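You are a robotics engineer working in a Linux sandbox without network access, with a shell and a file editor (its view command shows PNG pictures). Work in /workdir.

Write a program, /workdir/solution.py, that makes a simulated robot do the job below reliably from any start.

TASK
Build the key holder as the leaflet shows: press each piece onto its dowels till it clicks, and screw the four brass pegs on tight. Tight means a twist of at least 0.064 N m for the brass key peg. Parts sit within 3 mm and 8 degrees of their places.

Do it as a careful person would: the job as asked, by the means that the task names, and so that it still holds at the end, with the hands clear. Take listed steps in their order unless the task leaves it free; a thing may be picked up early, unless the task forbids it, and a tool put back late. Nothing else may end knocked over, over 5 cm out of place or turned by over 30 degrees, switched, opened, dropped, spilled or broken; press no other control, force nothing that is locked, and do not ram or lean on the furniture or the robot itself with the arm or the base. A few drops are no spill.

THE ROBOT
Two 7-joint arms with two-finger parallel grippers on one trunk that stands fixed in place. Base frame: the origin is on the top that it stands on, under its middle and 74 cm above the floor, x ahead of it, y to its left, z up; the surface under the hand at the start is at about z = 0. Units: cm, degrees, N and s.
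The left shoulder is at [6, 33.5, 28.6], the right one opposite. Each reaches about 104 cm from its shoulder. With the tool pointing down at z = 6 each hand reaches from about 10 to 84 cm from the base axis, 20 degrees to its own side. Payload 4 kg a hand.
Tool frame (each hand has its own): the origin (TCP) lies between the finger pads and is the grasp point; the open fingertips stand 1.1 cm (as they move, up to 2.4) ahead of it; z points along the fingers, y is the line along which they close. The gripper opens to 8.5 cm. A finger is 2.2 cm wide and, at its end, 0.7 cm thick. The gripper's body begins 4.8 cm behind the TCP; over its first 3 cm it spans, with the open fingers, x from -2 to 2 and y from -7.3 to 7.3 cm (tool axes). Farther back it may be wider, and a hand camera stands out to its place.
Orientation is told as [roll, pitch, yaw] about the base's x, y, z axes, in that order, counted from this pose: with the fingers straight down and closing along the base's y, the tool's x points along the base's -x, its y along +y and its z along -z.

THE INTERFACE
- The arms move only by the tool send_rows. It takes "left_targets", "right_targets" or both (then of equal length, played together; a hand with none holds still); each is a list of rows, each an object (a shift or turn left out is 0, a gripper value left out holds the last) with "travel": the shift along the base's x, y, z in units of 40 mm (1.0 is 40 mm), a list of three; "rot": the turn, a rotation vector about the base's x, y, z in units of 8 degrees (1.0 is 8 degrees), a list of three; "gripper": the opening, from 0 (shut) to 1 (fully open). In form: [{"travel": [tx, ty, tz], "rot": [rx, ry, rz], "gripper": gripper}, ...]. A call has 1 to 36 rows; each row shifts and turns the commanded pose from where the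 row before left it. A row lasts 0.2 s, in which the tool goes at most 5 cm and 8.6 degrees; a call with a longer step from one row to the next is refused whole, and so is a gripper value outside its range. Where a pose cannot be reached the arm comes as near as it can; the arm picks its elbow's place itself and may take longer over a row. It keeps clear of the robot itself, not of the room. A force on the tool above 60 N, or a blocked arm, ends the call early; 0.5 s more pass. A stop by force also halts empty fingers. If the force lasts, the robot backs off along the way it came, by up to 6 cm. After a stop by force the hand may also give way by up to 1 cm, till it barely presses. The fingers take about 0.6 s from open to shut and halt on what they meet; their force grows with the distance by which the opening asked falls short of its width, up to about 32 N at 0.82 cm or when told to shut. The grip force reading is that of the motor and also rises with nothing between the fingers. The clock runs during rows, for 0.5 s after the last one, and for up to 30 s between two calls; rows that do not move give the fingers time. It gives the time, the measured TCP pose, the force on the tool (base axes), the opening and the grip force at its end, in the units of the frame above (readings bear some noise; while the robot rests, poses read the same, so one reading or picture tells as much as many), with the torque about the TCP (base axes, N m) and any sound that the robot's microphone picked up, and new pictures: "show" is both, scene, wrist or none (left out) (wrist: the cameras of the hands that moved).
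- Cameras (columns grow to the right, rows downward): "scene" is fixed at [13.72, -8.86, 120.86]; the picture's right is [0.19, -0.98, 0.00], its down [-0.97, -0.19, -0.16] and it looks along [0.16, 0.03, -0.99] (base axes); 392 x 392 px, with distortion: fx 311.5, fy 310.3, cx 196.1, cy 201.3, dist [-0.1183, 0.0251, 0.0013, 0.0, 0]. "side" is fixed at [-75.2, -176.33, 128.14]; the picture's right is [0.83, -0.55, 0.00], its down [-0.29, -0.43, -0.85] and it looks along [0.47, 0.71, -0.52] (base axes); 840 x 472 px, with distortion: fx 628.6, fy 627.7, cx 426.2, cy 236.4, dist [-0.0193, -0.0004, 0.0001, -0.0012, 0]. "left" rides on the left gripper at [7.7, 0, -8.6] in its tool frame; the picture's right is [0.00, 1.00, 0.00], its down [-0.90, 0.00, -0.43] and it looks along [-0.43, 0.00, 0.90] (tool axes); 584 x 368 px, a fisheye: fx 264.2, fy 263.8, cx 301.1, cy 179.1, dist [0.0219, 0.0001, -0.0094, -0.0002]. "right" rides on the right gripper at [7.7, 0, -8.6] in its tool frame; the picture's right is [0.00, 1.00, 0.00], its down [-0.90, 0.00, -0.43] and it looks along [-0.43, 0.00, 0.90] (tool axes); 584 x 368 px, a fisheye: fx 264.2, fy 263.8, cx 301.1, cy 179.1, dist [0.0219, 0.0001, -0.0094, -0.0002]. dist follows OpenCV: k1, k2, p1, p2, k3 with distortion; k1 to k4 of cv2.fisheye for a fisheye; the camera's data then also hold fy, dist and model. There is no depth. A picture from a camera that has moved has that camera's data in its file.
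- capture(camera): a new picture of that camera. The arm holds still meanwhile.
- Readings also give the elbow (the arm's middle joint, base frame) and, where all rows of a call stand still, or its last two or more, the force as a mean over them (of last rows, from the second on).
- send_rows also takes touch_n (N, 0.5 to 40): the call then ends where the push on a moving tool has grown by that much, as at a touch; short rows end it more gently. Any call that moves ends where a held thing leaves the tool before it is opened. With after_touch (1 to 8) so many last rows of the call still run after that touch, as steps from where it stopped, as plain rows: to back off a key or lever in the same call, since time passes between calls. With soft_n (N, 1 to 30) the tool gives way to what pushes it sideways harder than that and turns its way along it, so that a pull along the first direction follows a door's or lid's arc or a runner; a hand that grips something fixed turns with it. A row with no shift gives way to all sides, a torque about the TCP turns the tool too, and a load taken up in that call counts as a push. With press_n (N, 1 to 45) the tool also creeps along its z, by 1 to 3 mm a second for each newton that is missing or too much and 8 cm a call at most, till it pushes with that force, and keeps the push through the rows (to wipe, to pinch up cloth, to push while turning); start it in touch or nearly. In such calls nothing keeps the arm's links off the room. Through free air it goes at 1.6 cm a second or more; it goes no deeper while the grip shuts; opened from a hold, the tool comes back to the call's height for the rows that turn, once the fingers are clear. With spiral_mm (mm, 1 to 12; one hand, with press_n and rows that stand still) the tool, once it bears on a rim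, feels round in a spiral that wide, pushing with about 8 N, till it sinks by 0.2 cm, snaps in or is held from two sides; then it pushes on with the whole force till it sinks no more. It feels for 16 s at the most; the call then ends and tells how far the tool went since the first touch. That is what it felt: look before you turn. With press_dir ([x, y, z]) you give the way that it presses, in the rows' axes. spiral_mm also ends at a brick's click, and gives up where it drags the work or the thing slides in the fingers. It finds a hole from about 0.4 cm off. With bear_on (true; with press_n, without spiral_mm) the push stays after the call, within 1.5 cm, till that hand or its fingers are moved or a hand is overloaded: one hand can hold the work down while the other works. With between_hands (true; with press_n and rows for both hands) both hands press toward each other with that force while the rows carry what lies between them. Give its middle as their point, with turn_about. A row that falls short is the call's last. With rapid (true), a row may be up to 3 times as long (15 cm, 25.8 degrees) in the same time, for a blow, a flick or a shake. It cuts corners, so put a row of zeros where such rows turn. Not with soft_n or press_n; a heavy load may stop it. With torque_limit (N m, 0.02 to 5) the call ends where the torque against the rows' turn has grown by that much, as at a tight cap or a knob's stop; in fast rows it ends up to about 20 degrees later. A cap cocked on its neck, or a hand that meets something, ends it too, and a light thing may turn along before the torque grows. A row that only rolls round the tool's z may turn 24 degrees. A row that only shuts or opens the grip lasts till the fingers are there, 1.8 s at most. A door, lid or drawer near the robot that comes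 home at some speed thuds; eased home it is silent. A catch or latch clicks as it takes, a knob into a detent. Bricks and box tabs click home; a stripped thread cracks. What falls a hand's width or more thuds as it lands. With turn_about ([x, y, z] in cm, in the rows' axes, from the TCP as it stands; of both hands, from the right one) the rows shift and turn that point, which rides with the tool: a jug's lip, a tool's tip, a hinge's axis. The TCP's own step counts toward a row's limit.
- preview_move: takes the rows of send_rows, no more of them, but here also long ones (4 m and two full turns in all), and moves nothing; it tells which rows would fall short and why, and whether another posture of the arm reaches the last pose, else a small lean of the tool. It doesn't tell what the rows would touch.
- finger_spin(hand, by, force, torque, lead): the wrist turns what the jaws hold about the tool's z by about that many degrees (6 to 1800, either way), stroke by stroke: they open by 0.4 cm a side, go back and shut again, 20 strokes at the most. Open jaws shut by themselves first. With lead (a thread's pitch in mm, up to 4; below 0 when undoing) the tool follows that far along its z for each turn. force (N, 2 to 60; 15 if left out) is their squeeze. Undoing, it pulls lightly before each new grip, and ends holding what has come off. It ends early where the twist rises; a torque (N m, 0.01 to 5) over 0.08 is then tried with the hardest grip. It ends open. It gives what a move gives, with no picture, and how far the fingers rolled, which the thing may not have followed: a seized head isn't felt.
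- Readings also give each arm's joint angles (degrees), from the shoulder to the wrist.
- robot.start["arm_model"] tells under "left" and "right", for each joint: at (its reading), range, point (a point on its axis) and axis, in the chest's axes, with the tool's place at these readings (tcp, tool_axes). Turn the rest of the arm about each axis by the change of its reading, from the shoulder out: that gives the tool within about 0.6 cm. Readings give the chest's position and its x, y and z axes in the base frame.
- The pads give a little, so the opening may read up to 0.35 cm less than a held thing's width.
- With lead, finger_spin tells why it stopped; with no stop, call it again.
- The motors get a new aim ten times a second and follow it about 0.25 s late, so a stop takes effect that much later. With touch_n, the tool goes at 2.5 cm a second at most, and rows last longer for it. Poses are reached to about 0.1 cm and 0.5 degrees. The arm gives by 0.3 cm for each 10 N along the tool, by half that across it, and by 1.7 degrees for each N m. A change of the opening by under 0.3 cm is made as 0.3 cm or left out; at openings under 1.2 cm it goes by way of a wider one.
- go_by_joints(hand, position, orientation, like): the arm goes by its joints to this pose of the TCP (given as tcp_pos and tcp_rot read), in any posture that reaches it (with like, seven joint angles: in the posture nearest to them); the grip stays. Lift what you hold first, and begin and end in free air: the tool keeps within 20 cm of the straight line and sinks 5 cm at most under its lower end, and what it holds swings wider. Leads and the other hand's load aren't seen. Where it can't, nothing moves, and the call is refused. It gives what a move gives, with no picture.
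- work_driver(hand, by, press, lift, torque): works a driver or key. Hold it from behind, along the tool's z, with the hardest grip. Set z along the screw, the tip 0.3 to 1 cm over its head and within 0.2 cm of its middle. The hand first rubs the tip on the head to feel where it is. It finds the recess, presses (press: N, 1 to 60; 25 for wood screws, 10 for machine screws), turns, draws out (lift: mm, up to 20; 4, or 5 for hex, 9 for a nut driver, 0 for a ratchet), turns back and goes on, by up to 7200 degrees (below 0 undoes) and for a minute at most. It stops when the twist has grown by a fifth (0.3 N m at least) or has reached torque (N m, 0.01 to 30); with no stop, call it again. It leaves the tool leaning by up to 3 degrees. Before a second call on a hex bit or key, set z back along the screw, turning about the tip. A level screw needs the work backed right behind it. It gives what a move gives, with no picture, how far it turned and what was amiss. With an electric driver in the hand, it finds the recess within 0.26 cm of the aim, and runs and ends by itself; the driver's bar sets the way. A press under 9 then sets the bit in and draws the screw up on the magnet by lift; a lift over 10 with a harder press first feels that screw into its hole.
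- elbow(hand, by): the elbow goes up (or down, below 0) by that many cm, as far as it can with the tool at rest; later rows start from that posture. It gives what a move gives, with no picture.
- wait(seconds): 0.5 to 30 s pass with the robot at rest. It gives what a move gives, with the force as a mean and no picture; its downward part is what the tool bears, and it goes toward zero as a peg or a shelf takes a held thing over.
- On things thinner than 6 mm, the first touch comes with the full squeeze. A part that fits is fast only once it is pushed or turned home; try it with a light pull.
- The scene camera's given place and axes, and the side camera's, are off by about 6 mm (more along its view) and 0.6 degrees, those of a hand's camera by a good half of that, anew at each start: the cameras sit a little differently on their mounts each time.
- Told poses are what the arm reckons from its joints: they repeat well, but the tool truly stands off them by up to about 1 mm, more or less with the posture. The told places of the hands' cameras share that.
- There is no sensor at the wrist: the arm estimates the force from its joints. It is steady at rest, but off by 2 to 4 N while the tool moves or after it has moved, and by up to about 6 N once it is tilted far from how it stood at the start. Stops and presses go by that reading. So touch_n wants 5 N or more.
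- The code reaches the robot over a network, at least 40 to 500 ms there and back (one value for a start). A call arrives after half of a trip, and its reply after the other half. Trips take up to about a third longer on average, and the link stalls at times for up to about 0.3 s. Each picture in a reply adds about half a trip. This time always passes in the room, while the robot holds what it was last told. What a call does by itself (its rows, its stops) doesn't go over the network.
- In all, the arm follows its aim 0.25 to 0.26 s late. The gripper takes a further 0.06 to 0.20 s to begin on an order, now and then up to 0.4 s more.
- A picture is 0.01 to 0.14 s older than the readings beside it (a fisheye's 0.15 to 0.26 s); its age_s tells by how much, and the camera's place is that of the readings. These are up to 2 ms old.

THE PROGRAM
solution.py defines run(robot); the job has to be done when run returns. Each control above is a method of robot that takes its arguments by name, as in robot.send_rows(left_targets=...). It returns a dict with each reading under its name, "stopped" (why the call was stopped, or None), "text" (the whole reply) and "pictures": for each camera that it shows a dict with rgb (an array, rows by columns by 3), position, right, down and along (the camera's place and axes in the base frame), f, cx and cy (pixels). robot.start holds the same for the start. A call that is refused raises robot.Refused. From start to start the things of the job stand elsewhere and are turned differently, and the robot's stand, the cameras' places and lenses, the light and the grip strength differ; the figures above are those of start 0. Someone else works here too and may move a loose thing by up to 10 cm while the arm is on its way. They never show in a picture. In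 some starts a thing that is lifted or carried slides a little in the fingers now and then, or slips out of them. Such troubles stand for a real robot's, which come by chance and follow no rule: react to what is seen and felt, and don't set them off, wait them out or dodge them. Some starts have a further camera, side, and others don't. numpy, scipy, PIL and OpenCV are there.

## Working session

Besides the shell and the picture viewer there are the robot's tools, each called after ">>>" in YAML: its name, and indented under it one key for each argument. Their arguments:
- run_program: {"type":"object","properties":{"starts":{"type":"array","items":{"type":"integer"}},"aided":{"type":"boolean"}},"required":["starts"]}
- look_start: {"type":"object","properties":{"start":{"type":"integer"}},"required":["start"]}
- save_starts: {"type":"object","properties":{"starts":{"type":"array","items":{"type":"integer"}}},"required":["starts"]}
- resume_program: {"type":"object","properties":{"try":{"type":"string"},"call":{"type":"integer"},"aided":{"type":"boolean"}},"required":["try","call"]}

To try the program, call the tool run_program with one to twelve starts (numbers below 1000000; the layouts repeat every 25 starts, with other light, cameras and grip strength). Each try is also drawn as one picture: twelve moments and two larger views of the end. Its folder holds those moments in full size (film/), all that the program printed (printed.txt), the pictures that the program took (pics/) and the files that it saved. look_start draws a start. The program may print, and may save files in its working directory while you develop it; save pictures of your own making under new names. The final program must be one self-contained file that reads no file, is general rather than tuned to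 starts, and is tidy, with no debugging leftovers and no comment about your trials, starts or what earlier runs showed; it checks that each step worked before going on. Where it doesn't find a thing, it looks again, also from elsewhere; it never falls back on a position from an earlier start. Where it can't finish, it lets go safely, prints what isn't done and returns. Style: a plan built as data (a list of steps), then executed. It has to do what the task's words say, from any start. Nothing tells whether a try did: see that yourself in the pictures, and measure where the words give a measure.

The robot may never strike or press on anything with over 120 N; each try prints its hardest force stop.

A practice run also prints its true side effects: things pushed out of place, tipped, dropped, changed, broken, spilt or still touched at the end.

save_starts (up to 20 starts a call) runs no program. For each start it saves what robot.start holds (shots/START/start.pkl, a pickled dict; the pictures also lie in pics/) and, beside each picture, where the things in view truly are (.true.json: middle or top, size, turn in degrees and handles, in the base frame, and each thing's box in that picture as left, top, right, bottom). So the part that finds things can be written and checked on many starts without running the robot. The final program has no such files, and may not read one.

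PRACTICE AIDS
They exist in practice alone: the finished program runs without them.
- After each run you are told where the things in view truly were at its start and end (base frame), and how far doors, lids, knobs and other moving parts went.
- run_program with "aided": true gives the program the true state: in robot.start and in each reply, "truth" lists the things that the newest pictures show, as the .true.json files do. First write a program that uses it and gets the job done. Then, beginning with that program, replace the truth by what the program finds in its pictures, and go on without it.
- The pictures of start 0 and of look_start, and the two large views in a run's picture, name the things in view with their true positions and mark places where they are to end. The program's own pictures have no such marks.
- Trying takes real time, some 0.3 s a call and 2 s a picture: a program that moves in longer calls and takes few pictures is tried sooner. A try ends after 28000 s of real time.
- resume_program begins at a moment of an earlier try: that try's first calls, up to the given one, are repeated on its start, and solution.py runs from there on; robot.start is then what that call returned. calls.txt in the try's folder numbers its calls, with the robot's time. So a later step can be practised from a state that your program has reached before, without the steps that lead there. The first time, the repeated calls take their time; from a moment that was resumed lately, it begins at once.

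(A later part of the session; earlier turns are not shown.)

```bash
cd /workdir; wc -l src/*.py; cat src/f_bench.py
```

```text
   185 src/a_geom.py
   108 src/b_kit.py
    93 src/bb_gripper.py
   264 src/c_view.py
   232 src/d_hand.py
    92 src/e_room.py
   241 src/ee_parts.py
   328 src/f_bench.py
   257 src/g_plan.py
   194 src/h_take.py
   231 src/i_fit.py
    85 src/j_run.py
  2310 total


# ---------------------------------------------------------------------------------------------
# The bench: what stands on it, and the ways of the hands between these things
# ---------------------------------------------------------------------------------------------

MAST = [drum(4.9, 0, 7), box((-8.5, 6.8), (-2.6, 2.6), (7, 11.5)), drum(2.6, 7, 45, -2)]


class Bench:
    def __init__(self, robot):
        self.link = Link(robot)
        self.hands = [Hand(self.link, "left"), Hand(self.link, "right")]
        self.board = None
        self.table = None           # its lower and upper corner in the board's frame
        self.furniture = {("mast", index): Hull(corners) for index, corners in enumerate(MAST)}
        self.walls = []
        self.parts = []
        self.lost = {}              # for each kind, the part that went missing last
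        self.doubted = []           # sightings that a closer look did not bear out
        self.shunned = []           # the hands and poses of moves that went wrong

    def other(self, hand):
        return self.hands[hand is self.hands[0]]

    def look(self, hand=None):
        """A new picture of this hand's camera, or of the scene, without what the robot hides in it."""
        camera = hand.name if hand else "scene"
        view = View(self.link.call("capture", camera=camera)["pictures"][camera], hand.mount if hand else np.eye(4))
        for each in self.hands:
            for corners in each.body()[:2 if each is hand else None]:
                view.free &= ~view.hidden_by(corners, 0.3 if hand else 1.5)
        for corners in gripper_pieces(hand.width) if hand else ():
            view.free &= ~view.hidden_by(apply(hand.pose, corners), 0.07)
        return view

    def bare_top(self, view, reach=52):
        """The mask of the table top within reach of the camera, without the furniture and the fitted parts."""
        points = view.on_level(view.pixels, 0)
        flat = apply(inverse(self.board), points)[..., :2]
        within = ((flat > self.table[0] + 1) & (flat < self.table[1] - 1)).all(axis=2)
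        mask = view.free & within & (np.linalg.norm(points - view.eye, axis=2) < reach)
        for body in [*self.furniture.values(), *(part for part in self.parts if part.step)]:
            mask &= ~view.hidden_by(body.corners, 0.2)
        return mask

    def lose(self, part):
        self.parts.remove(part)
        self.lost[part.kind] = part

    def blank(self, view, kind):
        """Takes the known things that could pass for a part of this kind out of the picture."""
        bodies = [part.corners for part in self.parts if part.kind is kind or kind in FAINT or not (part.step or kind in LONG)]
        bodies += [hull.corners for (name, _), hull in self.furniture.items() if name in ("mast", "leaflet")]
        for corners in bodies + [apply(self.board, corners) for corners in BATTENS if kind in FAINT]:
            view.free &= ~view.hidden_by(corners, 0.25 * (kind in FAINT))

    def loose(self, kind):
        return [part for part in self.parts if part.kind is kind and not part.step]

    def mishaps(self, hand, pose, since=0):
        return sum(other is hand and alike(pose, shunned) for other, shunned in self.shunned[since:])

    def pending(self):
        return [step for step in PLAN if not any(part.step is step for part in self.parts)]

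    def landmarks(self):
        """The board, the fitted parts and the bare pins, in the board's frame."""
        pins = [pin for step in self.pending() for pin in step.pins]
        return [(BOARD, np.eye(4)), *pins, *((part.kind.solid, part.step.seat) for part in self.parts if part.step)]

    @cached_property
    def pins(self):
        return [Hull(apply(self.board @ pose, pin.corners)) for step in PLAN for pin, pose in step.pins]

    def ground(self):
        """What a fallen part may lie on."""
        return [*self.furniture.values(), *self.pins, *(Hull(part.corners) for part in self.parts)]

    def obstacles(self, hand, but=None, parked=False):
        """What this hand has to keep clear of; parked takes the other arm as out of the way."""
        other = self.other(hand)
        arm = other.body()
        bodies = [hand.body()[0], *([arm[0], limb(8.5, other.shoulder, other.shoulder + 15 * UP)] if parked else arm)]
        bodies += [part.corners for part in self.parts if part not in (but, hand.holding)]
        return [*self.furniture.values(), *self.walls, *map(Hull, bodies)]

    def strain(self, hand, pose):
        """How awkward a pose is for the arm, or infinite if it is out of reach."""
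        posture = hand.posture(pose)
        bearing, _, _, twist, *lean = hand.polar(pose)
        if posture is None or abs(twist - 180) > 168 or abs(bearing) > 115:
            return math.inf
        elbow, rolls = posture
        wrist = apply(pose, (0, 0, -hand.WRIST))
        span = math.dist(wrist, hand.shoulder)
        strain = ((rolls / (65, 80, 105)) ** 4).sum() + ((twist - 180) / 125) ** 4
        strain += np.linalg.norm(lean) / 15 + max(0, 28 - span, 1.5 * (span - 68))
        strain += max(0, -hand.side * bearing - 60) / 8 + max(0, 32 - math.dist(wrist, self.other(hand).shoulder)) / 3
        if self.table is not None:
            places = apply(inverse(self.board), [elbow, wrist, *apply(pose, [(6, 0, -10), (0, 0, -6)])])[:, :2]
            beyond = np.maximum(self.table[0] - places, places - self.table[1]).max(axis=1)
            strain += max(0, (beyond + (9, 5, 4, 6)).max()) / 2
        return strain

    def route(self, hand, goal, width):
        """A free way to the goal: up, round the shoulder by way of as few stops as need be, and down."""
        points, hulls = hand.shape(width), self.obstacles(hand)
        at_start, at_goal = (gaps(apply(pose, points), hulls) for pose in (hand.pose, goal))
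        needed = np.minimum(1.0, np.minimum(at_start, np.maximum(at_goal, 0.2)) - 0.1)
        awkward = hand.posture(hand.pose, 10) is None

        def free(place):
            pose = hand.over(hand.from_polar(*place))
            in_reach = hand.posture(pose, 10) is not None or awkward and distance(pose, hand.pose) < 12
            return in_reach and (gaps(apply(pose, points), hulls) >= needed).all()

        ends = np.array([hand.present_polar(), hand.polar(goal)])
        if (at_goal >= needed).all():
            for places in islice(hand.ways(ends, free), 3):
                poses = [hand.pose, *(hand.over(hand.from_polar(*place)) for place in places), goal]
                way = [pose for a, b in zip(poses, poses[1:]) for pose in line(a, b, 4.5, 8.4)]
                if hand.can_follow(way):
                    return way
        return None

    def make_way(self, hand, points):
        """Takes an arm away from these points, if it is near them."""
        def nearness(pose):
            return (np.maximum(0, 30 - cdist(hand.spine(pose), points).min(axis=1)) ** 2).mean()

        now = nearness(hand.pose)
        if now > 5:
            poses = [hand.from_polar(hand.side * bearing, radius, 15, twist)
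                     for bearing, radius, twist in grid(range(-45, 76, 15), (30, 45, 60), (180, 260))]
            poses = [pose for pose in self.easiest(hand, poses) if nearness(pose) < now - 4]
            for pose in sorted(poses, key=lambda pose: nearness(pose) + 2 * self.strain(hand, pose) + distance(pose, hand.pose) / 15)[:4]:
                with suppress(NoWay):
                    return self.travel(hand, pose)

    def go(self, hand, goal, opening=None):
        """Takes a hand to the goal, after the other one has made way."""
        if not self.other(hand).holding:
            places = np.linspace(hand.present_polar(), hand.polar(goal), 8)
            self.make_way(self.other(hand), np.concatenate([hand.spine(hand.from_polar(*place)) for place in places]))
        self.travel(hand, goal, opening)

    def travel(self, hand, goal, opening=None):
        way = self.route(hand, goal, hand.width if opening is None else opening)
        if way is None:
            raise NoWay(f"the {hand.name} hand finds no free way")
        stopped = hand.follow(way, opening, rest=2)["stopped"]
        if stopped or np.linalg.norm(difference(goal, hand.pose)[:3]) > 1:
            raise Setback(f"the {hand.name} hand did not get there: {stopped or 'it fell short'}")

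    def easiest(self, hand, poses, room=1.5):
        """Those of the poses that the open hand can take, the easiest first."""
        hulls, points = self.obstacles(hand, parked=True), hand_shape(hand.OPEN)
        rated = sorted((self.strain(hand, pose), index) for index, pose in enumerate(poses))
        return (poses[index] for strain, index in rated
                if strain < math.inf and clearance(apply(poses[index], points), hulls) >= room)

    def look_from(self, hand, poses):
        """A picture from the easiest of these poses that the hand can get to."""
        for pose in islice(self.easiest(hand, poses), 4):
            try:
                self.go(hand, pose, hand.OPEN)
                return self.look(hand)
            except Setback as setback:
                print(f"Looking from elsewhere: {setback}.")
        return None

    def above(self, hand, point, z, twists):
        bearing, radius = hand.polar(shift(*point) @ DOWN)[:2]
        return [hand.from_polar(bearing, np.clip(radius, 17 + 0.85 * z, 62), z, twist) for twist in twists]


def get_bearings(bench):
    """Finds the board, the table and the leaflet, and corrects the places of the hands' cameras."""
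    views = []
    for bearing in (None, 0, 25):
        for hand in bench.hands if bearing is not None else ():
            start = hand.present_polar()
            near = (start[0], 35, 19, start[3], 0, 0)
            places = np.r_[hand.arc(start, near), hand.arc(near, (hand.side * bearing, *near[1:]))]
            hand.follow([hand.from_polar(*place) for place in places], hand.OPEN, rest=2)
        views += [bench.look(), *map(bench.look, bench.hands)]
        bench.board, clarity = find_board(views)
        if clarity > 0.6:
            break
    if clarity < 0.45:
        raise Impasse("the board is not to be seen")
    note_surroundings(bench, views)
    for hand in bench.hands:
        views += calibrate(bench, hand)
    bench.board = nudged(bench.board, difference(bench.hands[0].board, bench.board) / 2)
    note_surroundings(bench, views)
    bench.furniture.update({("board", index): Hull(apply(bench.board, corners)) for index, corners in enumerate([BOARD.corners, *BATTENS])})


def note_surroundings(bench, views):
    """Takes note of the table top and the leaflet. There may be walls beside and behind the table."""
    (left, front), (right, back) = bench.table = find_table(views, bench.board)
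    depth = (front - 80, back + 40)
    sides = [((left - 40, left - 4), depth), ((right + 4, right + 40), depth), ((left, right), (back + 4, back + 40))]
    bench.walls = [Hull(apply(bench.board, box(xs, ys, (0, 100)))) for xs, ys in sides]
    pose, clarity = find_leaflet(views, bench.board)
    if clarity > 0.25:
        width, length = LEAFLET_SIZE
        top = apply(turn(x=LEAFLET_LEAN), (0, length + 1, 0))
        section = [(-1, 0), (top[1] - 1, top[2]), (top[1] + 1, top[2]), (LEAFLET_DEPTH, 0)]
        bench.furniture["leaflet", 0] = Hull(apply(pose, [(x, y, z) for x in (-width / 2 - 1, width / 2 + 1) for y, z in section]))


def fit_board(bench, view, z):
    """The board's pose in a picture whose camera may be off by this height."""
    rough = find_board([view], shift(z=z) @ bench.board)[0]
    outline = refine(view, [(BOARD, np.eye(4))], rough, (0.5, 0.5, 0.3, 0.3, 0.3, 1), windows=(5, 4, 3, 2, 1.5))
    return refine(view, bench.landmarks(), outline.pose, (0.3, 0.3, 0.3, 1, 1, 1))


def calibrate(bench, hand):
    """Finds how the hand's camera truly sits, and the board's exact pose, from three sides."""
    sights = []
    for twists, z in (((90, 70, 110), 15), ((180, 160, 200), 15), ((270, 290, 250), 15), ((135, 120), 20), ((225, 240), 20)):
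        view = bench.look_from(hand, bench.above(hand, apply(bench.board, (0, 6, 0)), z, twists))
        if view:
            fit = max((fit_board(bench, view, z) for z in np.linspace(-1.8, 1.8, 5)), key=lambda fit: fit.support)
            if fit.support > 0.6:
                sights.append((view, fit))
        if len(sights) == 3:
            break
    else:
        raise Impasse(f"the {hand.name} camera does not make out the board")

    def unpack(values):
        return nudged(np.eye(4), values[:6]), nudged(bench.board, np.r_[values[6:8], 0, 0, 0, values[8]])

    def misses(values):
        mount, board = unpack(values)
        return np.concatenate([values[:6] / 0.5, *(
            np.linalg.solve(np.linalg.cholesky(fit.spread + 0.03 ** 2 * np.eye(6)),
                            difference(view.told @ mount @ inverse(view.pose) @ fit.pose, board)) for view, fit in sights)])

    hand.mount, hand.board = unpack(least_squares(misses, np.zeros(9)).x)
    bench.board = hand.board
    for view, _ in sights:
        view.pose = view.told @ hand.mount
    return [view for view, _ in sights]


def sweep(bench, around=None):
    """Pictures of the table top, one after the other, till all of it has been seen."""
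    cells = apply(bench.board, raised(grid(*(np.arange(low + 4, high - 3, 4.0) for low, high in zip(*bench.table))), 1.0))
    hulls = [*bench.furniture.values(), *(Hull(hand.body()[0]) for hand in bench.hands)]
    cells = cells[[clearance(cell[None], hulls) > 0.5 for cell in cells]]
    worth = np.ones(len(cells)) if around is None else 1 / (0.05 + (np.linalg.norm(cells - around, axis=1) / 25) ** 2)
    stations = []
    for hand in bench.hands:
        poses = [hand.from_polar(hand.side * bearing, radius, min(24, radius - 14), twist)
                 for bearing, radius, twist in grid(range(-90, 91, 15), (30, 38, 48, 58), (90, 180, 270))]
        for pose in bench.easiest(hand, poses, 2.0):
            x, y, z = (apply(inverse(pose), cells) - CAMERA).T
            if bench.strain(hand, pose) < 2:
                stations.append((hand, pose, (x > -0.55 * z) & (x < 0.17 * z) & (np.abs(y) < 0.85 * z)))
    last = None
    while stations:
        gains = [worth[shown].sum() * (1.5 if hand is last else 1) for hand, _, shown in stations]
        last, pose, shown = stations.pop(int(np.argmax(gains)))
        if np.count_nonzero(worth[shown]) < 4:
            return
        view = bench.look_from(last, [pose])
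        if view:
            worth[view.shows(view.project(cells), bench.bare_top(view, 47))] = 0
            yield view


def survey(bench):
    """Finds the parts, and takes note of whatever else stands on the table."""
    views = [(view, bench.bare_top(view)) for view in sweep(bench)]
    kinds = list(dict.fromkeys(step.kind for step in PLAN if step.kind not in FAINT))
    bench.parts = choose([part for view, mask in views for kind in kinds for part in detect(view, kind, mask)])
    for view, _ in views:
        bench.blank(view, MORTAR)
    bench.parts = choose([part for view, mask in views for kind in FAINT for part in detect(view, kind, mask)], bench.parts)
    for view, mask in views:
        for part in bench.parts:
            mask &= ~view.hidden_by(part.corners, 0.7)
        for patch in patches(mask & (np.linalg.norm(view.tints[..., 1:], axis=2) > 0.5)):
            (x, y), sides, _ = cv2.minAreaRect(view.on_level(patch, 4)[:, :2].astype(np.float32))
            if min(sides) > 4.5:
                bench.furniture["clutter", (round(x / 8), round(y / 8))] = Hull(drum(5.5, 0, 10, x, y))


def finds(bench, kind):
    """Lists of what may be a missing part: first where it was lost, then all over the table, at last any way up."""
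    lost, views = bench.lost.get(kind), []
    point = lost.pose[:3, 3] * (1, 1, 0) if lost else None
    hands = sorted(bench.hands, key=lambda hand: distance(hand.pose, lost.pose)) if lost else ()
    close = (bench.look_from(hand, bench.above(hand, point, 16, range(60, 301, 30))) for hand in hands)
    for view in filter(None, chain(close, sweep(bench, point))):
        bench.blank(view, kind)
        mask = bench.bare_top(view)
        views.append((view, mask))
        found = detect(view, kind, mask)
        if lost and lost.fallen and len(views) < 5 and view.shows(view.project(point)):
            found.append(fit_fallen(view, kind, lost.pose, 9, mask, bench.ground()))
        yield found
    cells = apply(bench.board, raised(grid(*(np.arange(low + 8, high, 15.0) for low, high in zip(*bench.table))), 1.5))
    for cell in sorted(cells, key=lambda cell: math.dist(cell, bench.board[:3, 3] if point is None else point)):
        view, mask = min(views, key=lambda entry: math.dist(entry[0].eye, cell) + 100 * (not entry[0].shows(entry[0].project(cell))))
        if math.dist(view.eye, cell) < 50:
            yield [fit_fallen(view, kind, shift(*cell) @ turn(z=heading(lost.pose[:3, 0]) if lost else 0), 9, mask, bench.ground())]


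def search(bench, kind):
    """Looks for a missing part till one is found."""
    known = len(bench.parts)
    for _ in range(2):
        for found in finds(bench, kind):
            for part in found:
                part.score *= 0.8 ** sum(kind is other.kind and distance(part.pose, other.pose) < 2 for other in bench.doubted)
                part.fallen |= kind in bench.lost and bench.lost[kind].fallen
            bench.parts = choose([part for part in found if part.score > SURE], bench.parts)
            if len(bench.parts) > known:
                return
        bench.doubted.clear()
    raise Impasse(f"the {kind.name} is not to be seen")
```

```bash
cd /workdir; cat src/d_hand.py; cat dev/t87.py
```

```text
# ---------------------------------------------------------------------------------------------
# The arms
# ---------------------------------------------------------------------------------------------

CRUISE = 6.3                        # a height that clears the parts and the finished board


class Setback(Exception):
    """Something did not go as meant; the step can be tried anew."""


class Impasse(Exception):
    """The job cannot be finished."""


class NoWay(Setback):
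    """There is no free way to a pose; the hand has not moved."""


def line(start, goal, step=3.0, swing=8.0):
    """The poses on the straight way from start to goal."""
    change = difference(goal, start)
    count = max(1, math.ceil(np.linalg.norm(change[:3]) / step), math.ceil(np.linalg.norm(change[3:]) / swing))
    return [nudged(start, change * (k + 1) / count) for k in range(count)]


def rows_through(start, poses):
    steps = [difference(pose, before) for before, pose in zip([start, *poses], poses)]
    return [{"travel": (step[:3] / 4).tolist(), "rot": (step[3:] / 8).tolist()} for step in steps]


class Link:
    """The robot and its latest readings."""

    def __init__(self, robot):
        self.robot = robot
        self.reading = robot.start
        self.clicks = 0             # the clicks heard, less the pops of pieces that came loose again
        self.popped = False

    def call(self, control, **arguments):
        try:
            reply = getattr(self.robot, control)(**arguments)
        except self.robot.Refused as refusal:
            raise Setback(f"{control} was refused: {refusal}") from refusal
        if "left_tcp_pos" in reply:
            self.reading = reply
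        heard = str(reply.get("heard"))
        self.clicks += ("snap" in heard or "click" in heard) - ("pop" in heard)
        self.popped |= "pop" in heard
        return reply


class Hand:
    """One arm. It moves in polar coordinates round its shoulder, in which no joint winds up."""
    UPPER_ARM, FOREARM, WRIST = 42.1, 31.4, 31.0
    SWIVELS = circle(1, corners=72)[:37]
    OPEN = 8.5

    def __init__(self, link, name):
        self.link, self.name = link, name
        self.side = 1 if name == "left" else -1
        x, y, _ = link.reading["arm_model"][name]["point"][0]
        self.shoulder = np.array(link.reading["chest position"]) + (x, y, 0)
        self.mount = np.eye(4)      # the correction of the camera's told pose
        self.board = None           # the board's pose as this arm reckons it
        self.holding = None
        self.held = None            # the held part's pose in the tool frame

    def read(self, what):
        return self.link.reading[f"{self.name}_{what}"]

    @property
    def pose(self):
        pose = shift(*self.read("tcp_pos"))
        pose[:3, :3] = Rotation.from_euler("xyz", self.read("tcp_rot"), degrees=True).as_matrix()
        return pose @ DOWN

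    @property
    def width(self):
        return self.read("width")

    def polar(self, pose):
        """Bearing, radius, height, the tool's twist from the bearing, and its lean."""
        offset = pose[:3, 3] - self.shoulder
        bearing = heading(offset)
        local = turn(z=-bearing) @ pose
        lean = unit(np.array([local[1, 2], -local[0, 2], 0])) * angle_between(-UP, local[:3, 2])
        twist = self.side * heading(-(turn(*-lean) @ local)[:3, 0]) % 360
        return np.array([bearing, math.hypot(*offset[:2]), pose[2, 3], twist, lean[0], lean[1]])

    def from_polar(self, bearing, radius, z, twist, lean_x=0.0, lean_y=0.0):
        return (shift(*self.shoulder[:2], z) @ turn(z=bearing) @ shift(radius)
                @ turn(lean_x, lean_y) @ turn(z=self.side * twist) @ DOWN)

    def present_polar(self):
        place = self.polar(self.pose)
        expected = 180 - self.read("joint angles")[6]
        place[3] = expected + wrap(place[3] - expected)
        return place

    def arc(self, start, goal):
        """The places on the way between two places in polar coordinates."""
        probes = [self.from_polar(*place) for place in np.linspace(start, goal, 7)]
        steps = np.array([difference(b, a) for a, b in zip(probes, probes[1:])])
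        longest = max(np.linalg.norm(steps[:, :3], axis=1).max() / 4.0, np.linalg.norm(steps[:, 3:], axis=1).max() / 8.0)
        return np.linspace(start, goal, math.ceil(6 * longest) + 1)

    def ways(self, ends, free):
        """Ways between two places in polar coordinates on which all places are free, the shortest first."""
        stops = np.r_[ends, ends + (0, 0, 8, 0, 0, 0),
                      grid(self.side * np.arange(-80, 81, 20), (33, 45, 57), (9, 21), np.unique([*ends[:, 3], 180]), [0], [0])]
        bearing, radius, z, twist, *lean = np.moveaxis(stops[:, None] - stops, 2, 0)
        travel = np.linalg.norm([np.radians(bearing) * (stops[:, None, 1] + stops[:, 1]) / 2, radius, z], axis=0)
        lengths = 12 + travel + np.linalg.norm([bearing + self.side * twist, *lean], axis=0) / 3

        @lru_cache(maxsize=None)
        def passable(a, b):
            return all(map(free, self.arc(stops[a], stops[b])[::-1 if b == 1 else 1]))

        for _ in range(300):
            onward, legs = dijkstra(lengths.T, indices=1, return_predecessors=True)[1], []
            if onward[0] < 0:
                return
            while not legs or legs[-1][1] != 1:
                last = legs[-1][1] if legs else 0
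                legs.append((last, onward[last]))
            blocked = next((leg for leg in legs if not passable(*leg)), None)
            if blocked is None:
                yield np.concatenate([self.arc(stops[a], stops[b]) for a, b in legs])
            lengths[blocked or legs[-1]] = math.inf
            if blocked and not free(stops[blocked[1]]):
                lengths[:, blocked[1]] = math.inf

    def posture(self, pose, leeway=0):
        """About where the elbow will be and how far the arm will be rolled, or None if the pose is out of reach.

        The arm is taken to keep its joints' angles small. Poses at which the shoulder or the wrist
        would come near to flipping count as out of reach; leeway lets them come nearer.
        """
        reach = apply(pose, (0, 0, -self.WRIST)) - self.shoulder
        span = np.linalg.norm(reach)
        if not 25.3 < span < 72.4:
            return None
        ahead = (span ** 2 + self.UPPER_ARM ** 2 - self.FOREARM ** 2) / (2 * span)
        rise = 90 - angle_between(reach, UP)
        elbows = apply(turn(z=heading(reach)) @ turn(y=-rise), np.c_[np.full(len(self.SWIVELS), ahead),
                                                                    math.sqrt(self.UPPER_ARM ** 2 - ahead ** 2) * self.SWIVELS])
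        limbs = unit(np.array(np.broadcast_arrays(UP, elbows, reach - elbows, pose[:3, 2])))
        hinges = np.array(np.broadcast_arrays((0, 1, 0), *unit(np.cross(limbs[:-1], limbs[1:])), -pose[:3, 1]))
        bends, rolls = (np.degrees(np.arccos(np.clip((axes[:-1] * axes[1:]).sum(axis=2), -1, 1))) for axes in (limbs, hinges))
        best = ((bends ** 2).sum(axis=0) + (rolls ** 2).sum(axis=0)).argmin()
        if bends[0].min() < 10 - leeway / 2 or (rolls[1:, best] > (100 + leeway, 100 + leeway, 168 + leeway / 2)).any():
            return None
        if not min(22, 5 + angle_between(pose[:3, 2], -UP)) - leeway / 2 < bends[2, best] < 110:
            return None
        return self.shoulder + elbows[best], rolls[1:, best]

    def spine(self, pose):
        """Points along the arm when the tool is in this pose."""
        wrist, posture = apply(pose, (0, 0, -self.WRIST)), self.posture(pose, 10)
        joints = [self.shoulder, posture[0] if posture else wrist, wrist, pose[:3, 3]]
        return np.concatenate([np.linspace(a, b, 5)[1:] for a, b in zip(joints, joints[1:])])

    def can_follow(self, poses):
        poses = poses[(len(poses) - 1) % 3::3][:36]
        reply = self.link.call("preview_move", **{f"{self.name}_targets": rows_through(self.pose, poses)})
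        return "every row is in reach" in reply["text"]

    def play(self, rows, **options):
        """Plays rows until they end or are stopped, and gives the last reply."""
        for first in range(0, len(rows), 36):
            reply = self.link.call("send_rows", **{f"{self.name}_targets": rows[first:first + 36]}, **options)
            if self.holding:
                self.holding.pose = self.pose @ self.held
                if self.width < 0.5 or "left the tool" in (reply["stopped"] or ""):
                    self.link.call("wait", seconds=1.5)
                    raise Setback(f"the {self.holding.kind.name} slipped out of the fingers")
            if reply["stopped"]:
                break
        return reply

    def follow(self, poses, opening=None, rest=0, **options):
        rows = rows_through(self.pose, poses) + [{}] * rest
        if opening is not None:
            rows[0] = {**rows[0], "gripper": min(1.0, opening / self.OPEN)}
        return self.play(rows, **options)

    def move(self, goal, step=3.0, swing=8.0, **options):
        return self.follow(line(self.pose, goal, step, swing), **options)

    def settle(self, goal, gap=0.04, angle=0.25):
        """Goes to a pose close by and takes out what the joints' friction leaves."""
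        for _ in range(4):
            miss = difference(goal, self.pose)
            if np.linalg.norm(miss[:3]) < gap and np.linalg.norm(miss[3:]) < angle:
                break
            self.move(goal, 1.0, 4.0, rest=1)

    def grip(self, opening):
        self.play([{"gripper": min(1.0, opening / self.OPEN)}, {}])

    def release(self, margin):
        self.holding = None
        self.grip(self.width + margin)

    def shape(self, width):
        """Points on the hand and on what it holds, in the tool frame."""
        load = [apply(self.held, self.holding.kind.solid.edges[:, :3])] if self.holding else []
        return np.concatenate([hand_shape(width), *load])

    def over(self, pose):
        """The pose straight above this one in which the hand and its load are at cruising height, at any opening.

        A load that is held far from its middle sags.
        """
        sag = 0.04 * max(0, self.held[0, 3] ** 2 - 20) if self.holding else 0
        return shift(z=max(0, CRUISE + sag - apply(pose, self.shape(1))[:, 2].min())) @ pose

    def rise(self):
        goal = self.over(self.pose)
        if goal[2, 3] > self.pose[2, 3] + 0.3:
            self.move(goal, 2.0, rest=1)

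    def body(self):
        """The corners of the arm's foot, upper arm and forearm, and of the pieces of its wrist and gripper."""
        pose, elbow = self.pose, np.array(self.read("elbow"))
        return [drum(4.9, 0, self.shoulder[2], *self.shoulder[:2]), limb(6.5, self.shoulder, elbow),
                limb(6.0, elbow, apply(pose, (0, 0, -self.WRIST))),
                *(apply(pose, piece) for piece in WRIST_PIECES + gripper_pieces(self.width))]
import pickle,glob,numpy as np
np.set_printoptions(precision=0,suppress=True,linewidth=200)
R={}
for f in glob.glob('/workdir/shots/*/start.pkl'): R[int(f.split('/')[-2])]={k:v for k,v in pickle.load(open(f,'rb')).items() if k!='pictures'}
for f in glob.glob('/workdir/runs/0[23][237]_*/calls.pkl'):
    n=int(f.split('/')[-2].split('start')[1])
    if n>=25:
        for c in pickle.load(open(f,'rb')):
            if 'left_tcp_pos' in c[3]: R[n]=c[3]; break
Q={s:np.array([R[n][s+'_joint angles'] for n in sorted(R)]) for s in ('left','right')}
print(len(R))
for s in Q:
    print(s,Q[s].min(0),Q[s].max(0))
    for n,q in zip(sorted(R),Q[s]):
        if q[1]<10 or q[5]<10 or abs(q[2])>110 or abs(q[4])>100: print('  ',n,n%25,q,R[n][s+'_tcp_pos'])
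m=R[0]['arm_model']['right']; print(m['range'])
```

```bash
cd /workdir; export OMP_NUM_THREADS=1 OPENBLAS_NUM_THREADS=1; python dev/t87.py; ls runs | tail -25; head -c 2500 runs/033_start47/notes.txt; cat dev/n.sh; cat dev/x_log.py
```

```text
90
left [ -44.   10.  -86.   40.  -17.   45. -151.] [ 65.  42.  58. 117.  34.  97. 154.]
right [ -68.  -44.  -94.   62.  -37.   41. -155.] [121.  42.  82. 126.  43.  94. 153.]
   47 22 [115. -38.  75.  96.  37.  94. 140.] [41.33, -35.39, 33.81]
   1000 0 [121. -44.  78. 102.  43.  89. 132.] [42.76, -33.55, 28.39]
   1008 8 [116. -32.  70. 101.  29.  91. 131.] [36.52, -27.96, 34.61]
[[-175.0, 175.0], [-126.0, 126.0], [-175.0, 175.0], [2.0, 145.0], [-175.0, 175.0], [-117.0, 117.0], [-175.0, 175.0]]
027_start29
027_start30
028_start29
029_start29
030_start29
031_start29
032_start31
032_start32
032_start33
032_start34
032_start35
032_start36
032_start37
032_start38
033_start39
033_start40
033_start41
033_start42
033_start43
033_start44
033_start45
033_start46
033_start47
033_start48
033_start49
   5 c5 p3 FLIP right [115. -38.  75.  96.  37.  94. 140.]
  16 c15 p6 PREVIEW right hand would fall short: row 5 (row 5: joint 1 at its end (1 is at the shoulder); short by 4.9 cm and 5.0 degrees; another posture of the arm reaches the last pose)
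  16 c16 p6 PREVIEW right hand would fall short: row 5, 6 (row 5: joint 1 at its end (1 is at the shoulder); short by 1.1 cm and 1.0 degrees; another posture of the arm reaches the last pose)
  16 c17 p6 PREVIEW right hand would fall short: row 5, 6 (row 5: joint 1 at its end (1 is at the shoulder); short by 2.2 cm and 2.0 degrees; another posture of the arm reaches the last pose)
  16 c17 p6 PRINT Looking from elsewhere: the right hand finds no free way.
  16 c18 p6 PREVIEW right hand would fall short: row 5 (row 5: joint 1 at its end (1 is at the shoulder); short by 5.1 cm and 3.0 degrees; another posture of the arm reaches the last pose)
  16 c19 p6 PREVIEW right hand would fall short: row 5, 6 (row 5: joint 1 at its end (1 is at the shoulder); short by 1.1 cm and 1.0 degrees; another posture of the arm reaches the last pose)
  16 c20 p6 PREVIEW right hand would fall short: row 5, 6 (row 5: joint 1 at its end (1 is at the shoulder); short by 2.4 cm and 1.0 degrees; another posture of the arm reaches the last pose)
  16 c20 p6 PRINT Looking from elsewhere: the right hand finds no free way.
  16 c21 p6 PREVIEW right hand would fall short: row 5 (row 5: joint 1 at its end (1 is at the shoulder); short by 5.1 cm and 1.0 degrees; another posture of the arm reaches the last pose)
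  16 c22 p6 PREVIEW right hand would fall short: row 5, 6 (row 5: joint 1 at its end (1 is at the shoulder); short by 1.1 cm and 0.0 degrees; another posture of the arm reaches the last pose)
  16 c23 p6 PREVIEW right hand would fall short: row 5, 6 (row 5: joint 1 at its end (1 is at the shoulder); short by 2.5 cm and 0.0 degrees; another posture of the arm reaches the last pose)
  16 c23 p6 PRINT Looking from elsewhere: the right hand finds no free way.
  16 c24 p6 PREVIEW right hand would fall short: row 6 (row 6: joint 1 at its end (1 is at the shoulder); short by 4.9 cm and 13.0 degrees; another posture of the arm reaches the last pose)
  16 c25 p6 PREVIEW right hand would fall short: row 6, 7 (row 6: joint 1 at its end (1 is at the shoulder); short by 1.0 cm and 2.0 degrees; another posture of the arm reaches the last pose)
  16 c26 p6 PREVIEW right hand would fall short: row 6, 7 (row 6: joint 1 at its end (1 is at the shoulder); sho#!/bin/bash
# n.sh RUN from to : compact notes
grep -v "fits \[\|HEARD snap\|  grip w\|  set down\|engage True" /workdir/runs/$1/notes.txt | awk -v a=$2 -v b=$3 '$1>=a && $1<=b' | sed 's/array(//g; s/  */ /g' | cut -c1-${4:-150}


import pickle, time, os
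np.set_printoptions(precision=2, suppress=True, linewidth=170)
LOG = []; CALLS = []; TAG = ['']; NOTES = []; STATE = {}
_call = Link.call
def _snap():
    b = STATE.get('bench')
    if b is None or b.board is None: return None
    return dict(board=b.board.copy(), parts=[(p.kind.name, p.pose.copy(), PLAN.index(p.step) if p.step else None) for p in b.parts],
                hands=[(h.mount, b.parts.index(h.holding) if h.holding in b.parts else None, h.held) for h in b.hands])
def _logged(self, control, **a):
    r = _call(self, control, **a)
    CALLS.append((TAG[0], control, a, {k: v for k, v in r.items() if k not in ('pictures', 'truth')}))
    if control == 'capture':
        LOG.append((TAG[0], r['pictures'][a['camera']], {**{k: v for k, v in self.reading.items() if k != 'pictures'}, 'truth': r.get('truth'), 'camera': a['camera'], 'state': _snap(), 'call': len(CALLS)}))
    if control == 'preview_move' and 'every row is in reach' not in r['text']: note('PREVIEW', r['text'][:200].replace('\n', ' '))
    for n in ('left', 'right'):
        q = r.get(n + '_joint angles')
        if q and (q[5] < 0 or q[1] < 3 or abs(q[4]) > 125 or abs(q[2]) > 125) and STATE.get('flip' + n, -99) < len(CALLS) - 40: STATE['flip' + n] = len(CALLS); note('FLIP', n, np.round(q))
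    if r.get('heard'): note('HEARD', r['heard'])
    return r
Link.call = _logged
def note(*a):
    b = STATE.get('bench')
    NOTES.append('%4.0f c%d p%d ' % (b.link.reading['time'] if b else 0, len(CALLS), len(LOG)) + ' '.join(str(x) for x in a))
_print = print
def print(*a):
    note('PRINT', *a); STATE['prints'] = STATE.get('prints', 0) + 1
    if STATE['prints'] < 9 or a[0][:3] in ('Sto', 'Not') or 'built' in a[0]: _print('t%.0f' % STATE['bench'].link.reading['time'], *[str(x)[:110] for x in a])
def save():
    pickle.dump(LOG, open('log.pkl', 'wb')); pickle.dump(CALLS, open('calls.pkl', 'wb')); open('notes.txt', 'w').write('\n'.join(NOTES) + '\n')
    b = STATE['bench']
    if b.table is not None: pickle.dump(dict(board=b.board, table=b.table, walls=[w.corners for w in b.walls], boards=[h.board for h in b.hands], mounts=[h.mount for h in b.hands], furniture={k: h.corners for k, h in b.furniture.items()}), open('bench.pkl', 'wb'))
_init = Bench.__init__
def _binit(self, robot):
    _init(self, robot); STATE['bench'] = self
Bench.__init__ = _binit
def hook(name, before=None, after=None):
    f = globals()[name]
    def g(*a, **k):
        old = TAG[0]; TAG[0] = name
        pre = before(*a, **k) if before else None
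        try: r = f(*a, **k)
        finally: TAG[0] = old
        if after: after(r, pre, *a, **k)
        return r
    globals()[name] = g
def _desc(part, m):
    a = m.hand.polar(part.pose @ m.grip); s = '%s %s %s at %s r%.0f t%.0f l%.0f w%.2f' % (part.kind.name, m.aim, m.hand.name, part.pose[:3, 3], a[1], a[3], np.linalg.norm(a[4:]), m.width)
    if m.target is not None: s += ' -> %s t%.0f' % (m.target[:3, 3], m.hand.polar(m.target @ m.grip)[3])
    return s + ' c%.1f' % m.cost
hook('get_bearings', after=lambda r, p, b: note('board', b.board[:2, 3], heading(b.board[:3, 0]), b.table, [difference(h.mount, np.eye(4)) for h in b.hands]))
hook('survey', after=lambda r, p, b: note('survey', len(b.parts), [k for k in b.furniture if k[0] not in ('mast','board')], ['%s %.2f' % (x.kind.name[:4], x.score) for x in b.parts if x.score < 0.6]))
hook('search', before=lambda b, k: note('search', k.name), after=lambda r, p0, b, k: note('  found', '%.2f' % b.parts[-1].score, b.parts[-1].pose[:3, 3], round(angle_between(b.parts[-1].pose[:3, 2], UP))))
hook('sight', before=lambda b, h, p: p.pose, after=lambda r, p0, b, h, p: note('  sight', p.kind.name, r and ('%.2f' % r.score, (r.pose - p0)[:3, 3], 'FALLEN tilt %.0f' % angle_between(r.pose[:3, 2], UP) if r.fallen else '')))
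hook('take', before=lambda p, m: note('take', _desc(p, m)), after=lambda r, p0, p, m: note('  grip w%.2f F%.0f' % (m.hand.width, m.hand.read('gripper_force'))))
hook('set_down', after=lambda r, p0, b, h, t: note('  set down'))
hook('hand_over')
hook('drag', before=lambda b, p, m: note('drag', _desc(p, m)))
hook('upside_down', after=lambda r, p0, v, p: note('  holes', r))
hook('line_up', before=lambda b, h, s: (h.held, h.pose), after=lambda r, p0, b, h, s: note('  line_up held', difference(h.held, p0[0]), 'miss', np.r_[p0[1][:3, :3].T @ difference(r, p0[1])[:3], p0[1][:3, :3].T @ difference(r, p0[1])[3:]]))
hook('lower', after=lambda r, p0, b, h, s: note('  lower h%.2f' % (h.pose[2, 3] - r[2, 3]), 'F', h.read('force')))
hook('engage', after=lambda r, p0, *a: note('  engage', r))
hook('caught', after=lambda r, p0, *a: note('  caught', r))
hook('comes_off', after=lambda r, p0, *a: note('  comes_off', r))
hook('push_home', before=lambda b, h, s: note('  push_home', s.kind.name))
hook('mend', before=lambda b, h: note('  mend', b.link.clicks))
hook('screw_on', before=lambda *a: len(CALLS), after=lambda r, p0, b, m, s: note('  screwed', r, sum(c[3].get('fingers rolled', 0) for c in CALLS[p0:]), [c[3]['stopped'][:30] for c in CALLS[p0:] if c[1] == 'finger_spin' and c[3]['stopped']]))
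hook('shows_seated', after=lambda r, p0, b, h, v, s: note('  seated', r, FITS[-1]))
FITS = []
_refine = refine
def refine(view, bodies, pose, *a, **k):
    f = _refine(view, bodies, pose, *a, **k)
    if TAG[0] in ('line_up', 'shows_seated', 'hand_over'): FITS.append('%.2f/%.2f %s' % (f.support, f.seen, difference(f.pose, pose)))
    return f
_line_up = line_up
def line_up(b, h, s):
    n = len(FITS)
    try: return _line_up(b, h, s)
    finally: note('    fits', [x[:9] for x in FITS[n:]])
_play = Hand.play
def _lplay(self, rows, **o):
    p0 = self.pose; r = _play(self, rows, **o)
    if 'press_n' in o: note('  press', o, 'went', p0[:3, :3].T @ difference(self.pose, p0)[:3], '%.2f' % difference(self.pose, p0)[5], 'F', self.read('force'), (r['stopped'] or '')[28:130].split('; the comm')[0].replace('it sank and bears again, or is held from two sides', 'SANK'))
    return r
Hand.play = _lplay
_run = run
def run(robot):
    try:
        _run(robot)
        b = STATE['bench']; _print('clicks', b.link.clicks); b.look(); T = LOG[-1][2].get('truth')
        if T:
            bad = []
            for s in PLAN:
                seat = b.board @ s.seat
                t = min([t for t in T if t['name'].split()[-1] == s.kind.name.split()[-1]], key=lambda t: math.dist(t['centre'], seat[:3, 3]), default=None)
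                if t is None: bad.append(s.kind.name + ' unseen'); continue
                e = np.array(t['centre']) - seat[:3, 3]; yaw = wrap(t['yaw'] - heading(seat[:3, 0]) + 13.5 * (s.kind is ROOF), s.kind.period) if s.kind.period else 0
                if np.abs(e / (0.3, 0.3, 0.06)).max() > 1 or abs(yaw) > 5 or t.get('tilt', 0) > 2: bad.append('%s %s %.0f' % (s.kind.name, e, yaw))
            note('CHECK', bad or 'all good'); _print('CHECK', bad[:4] or 'all good')
    finally: save()
```

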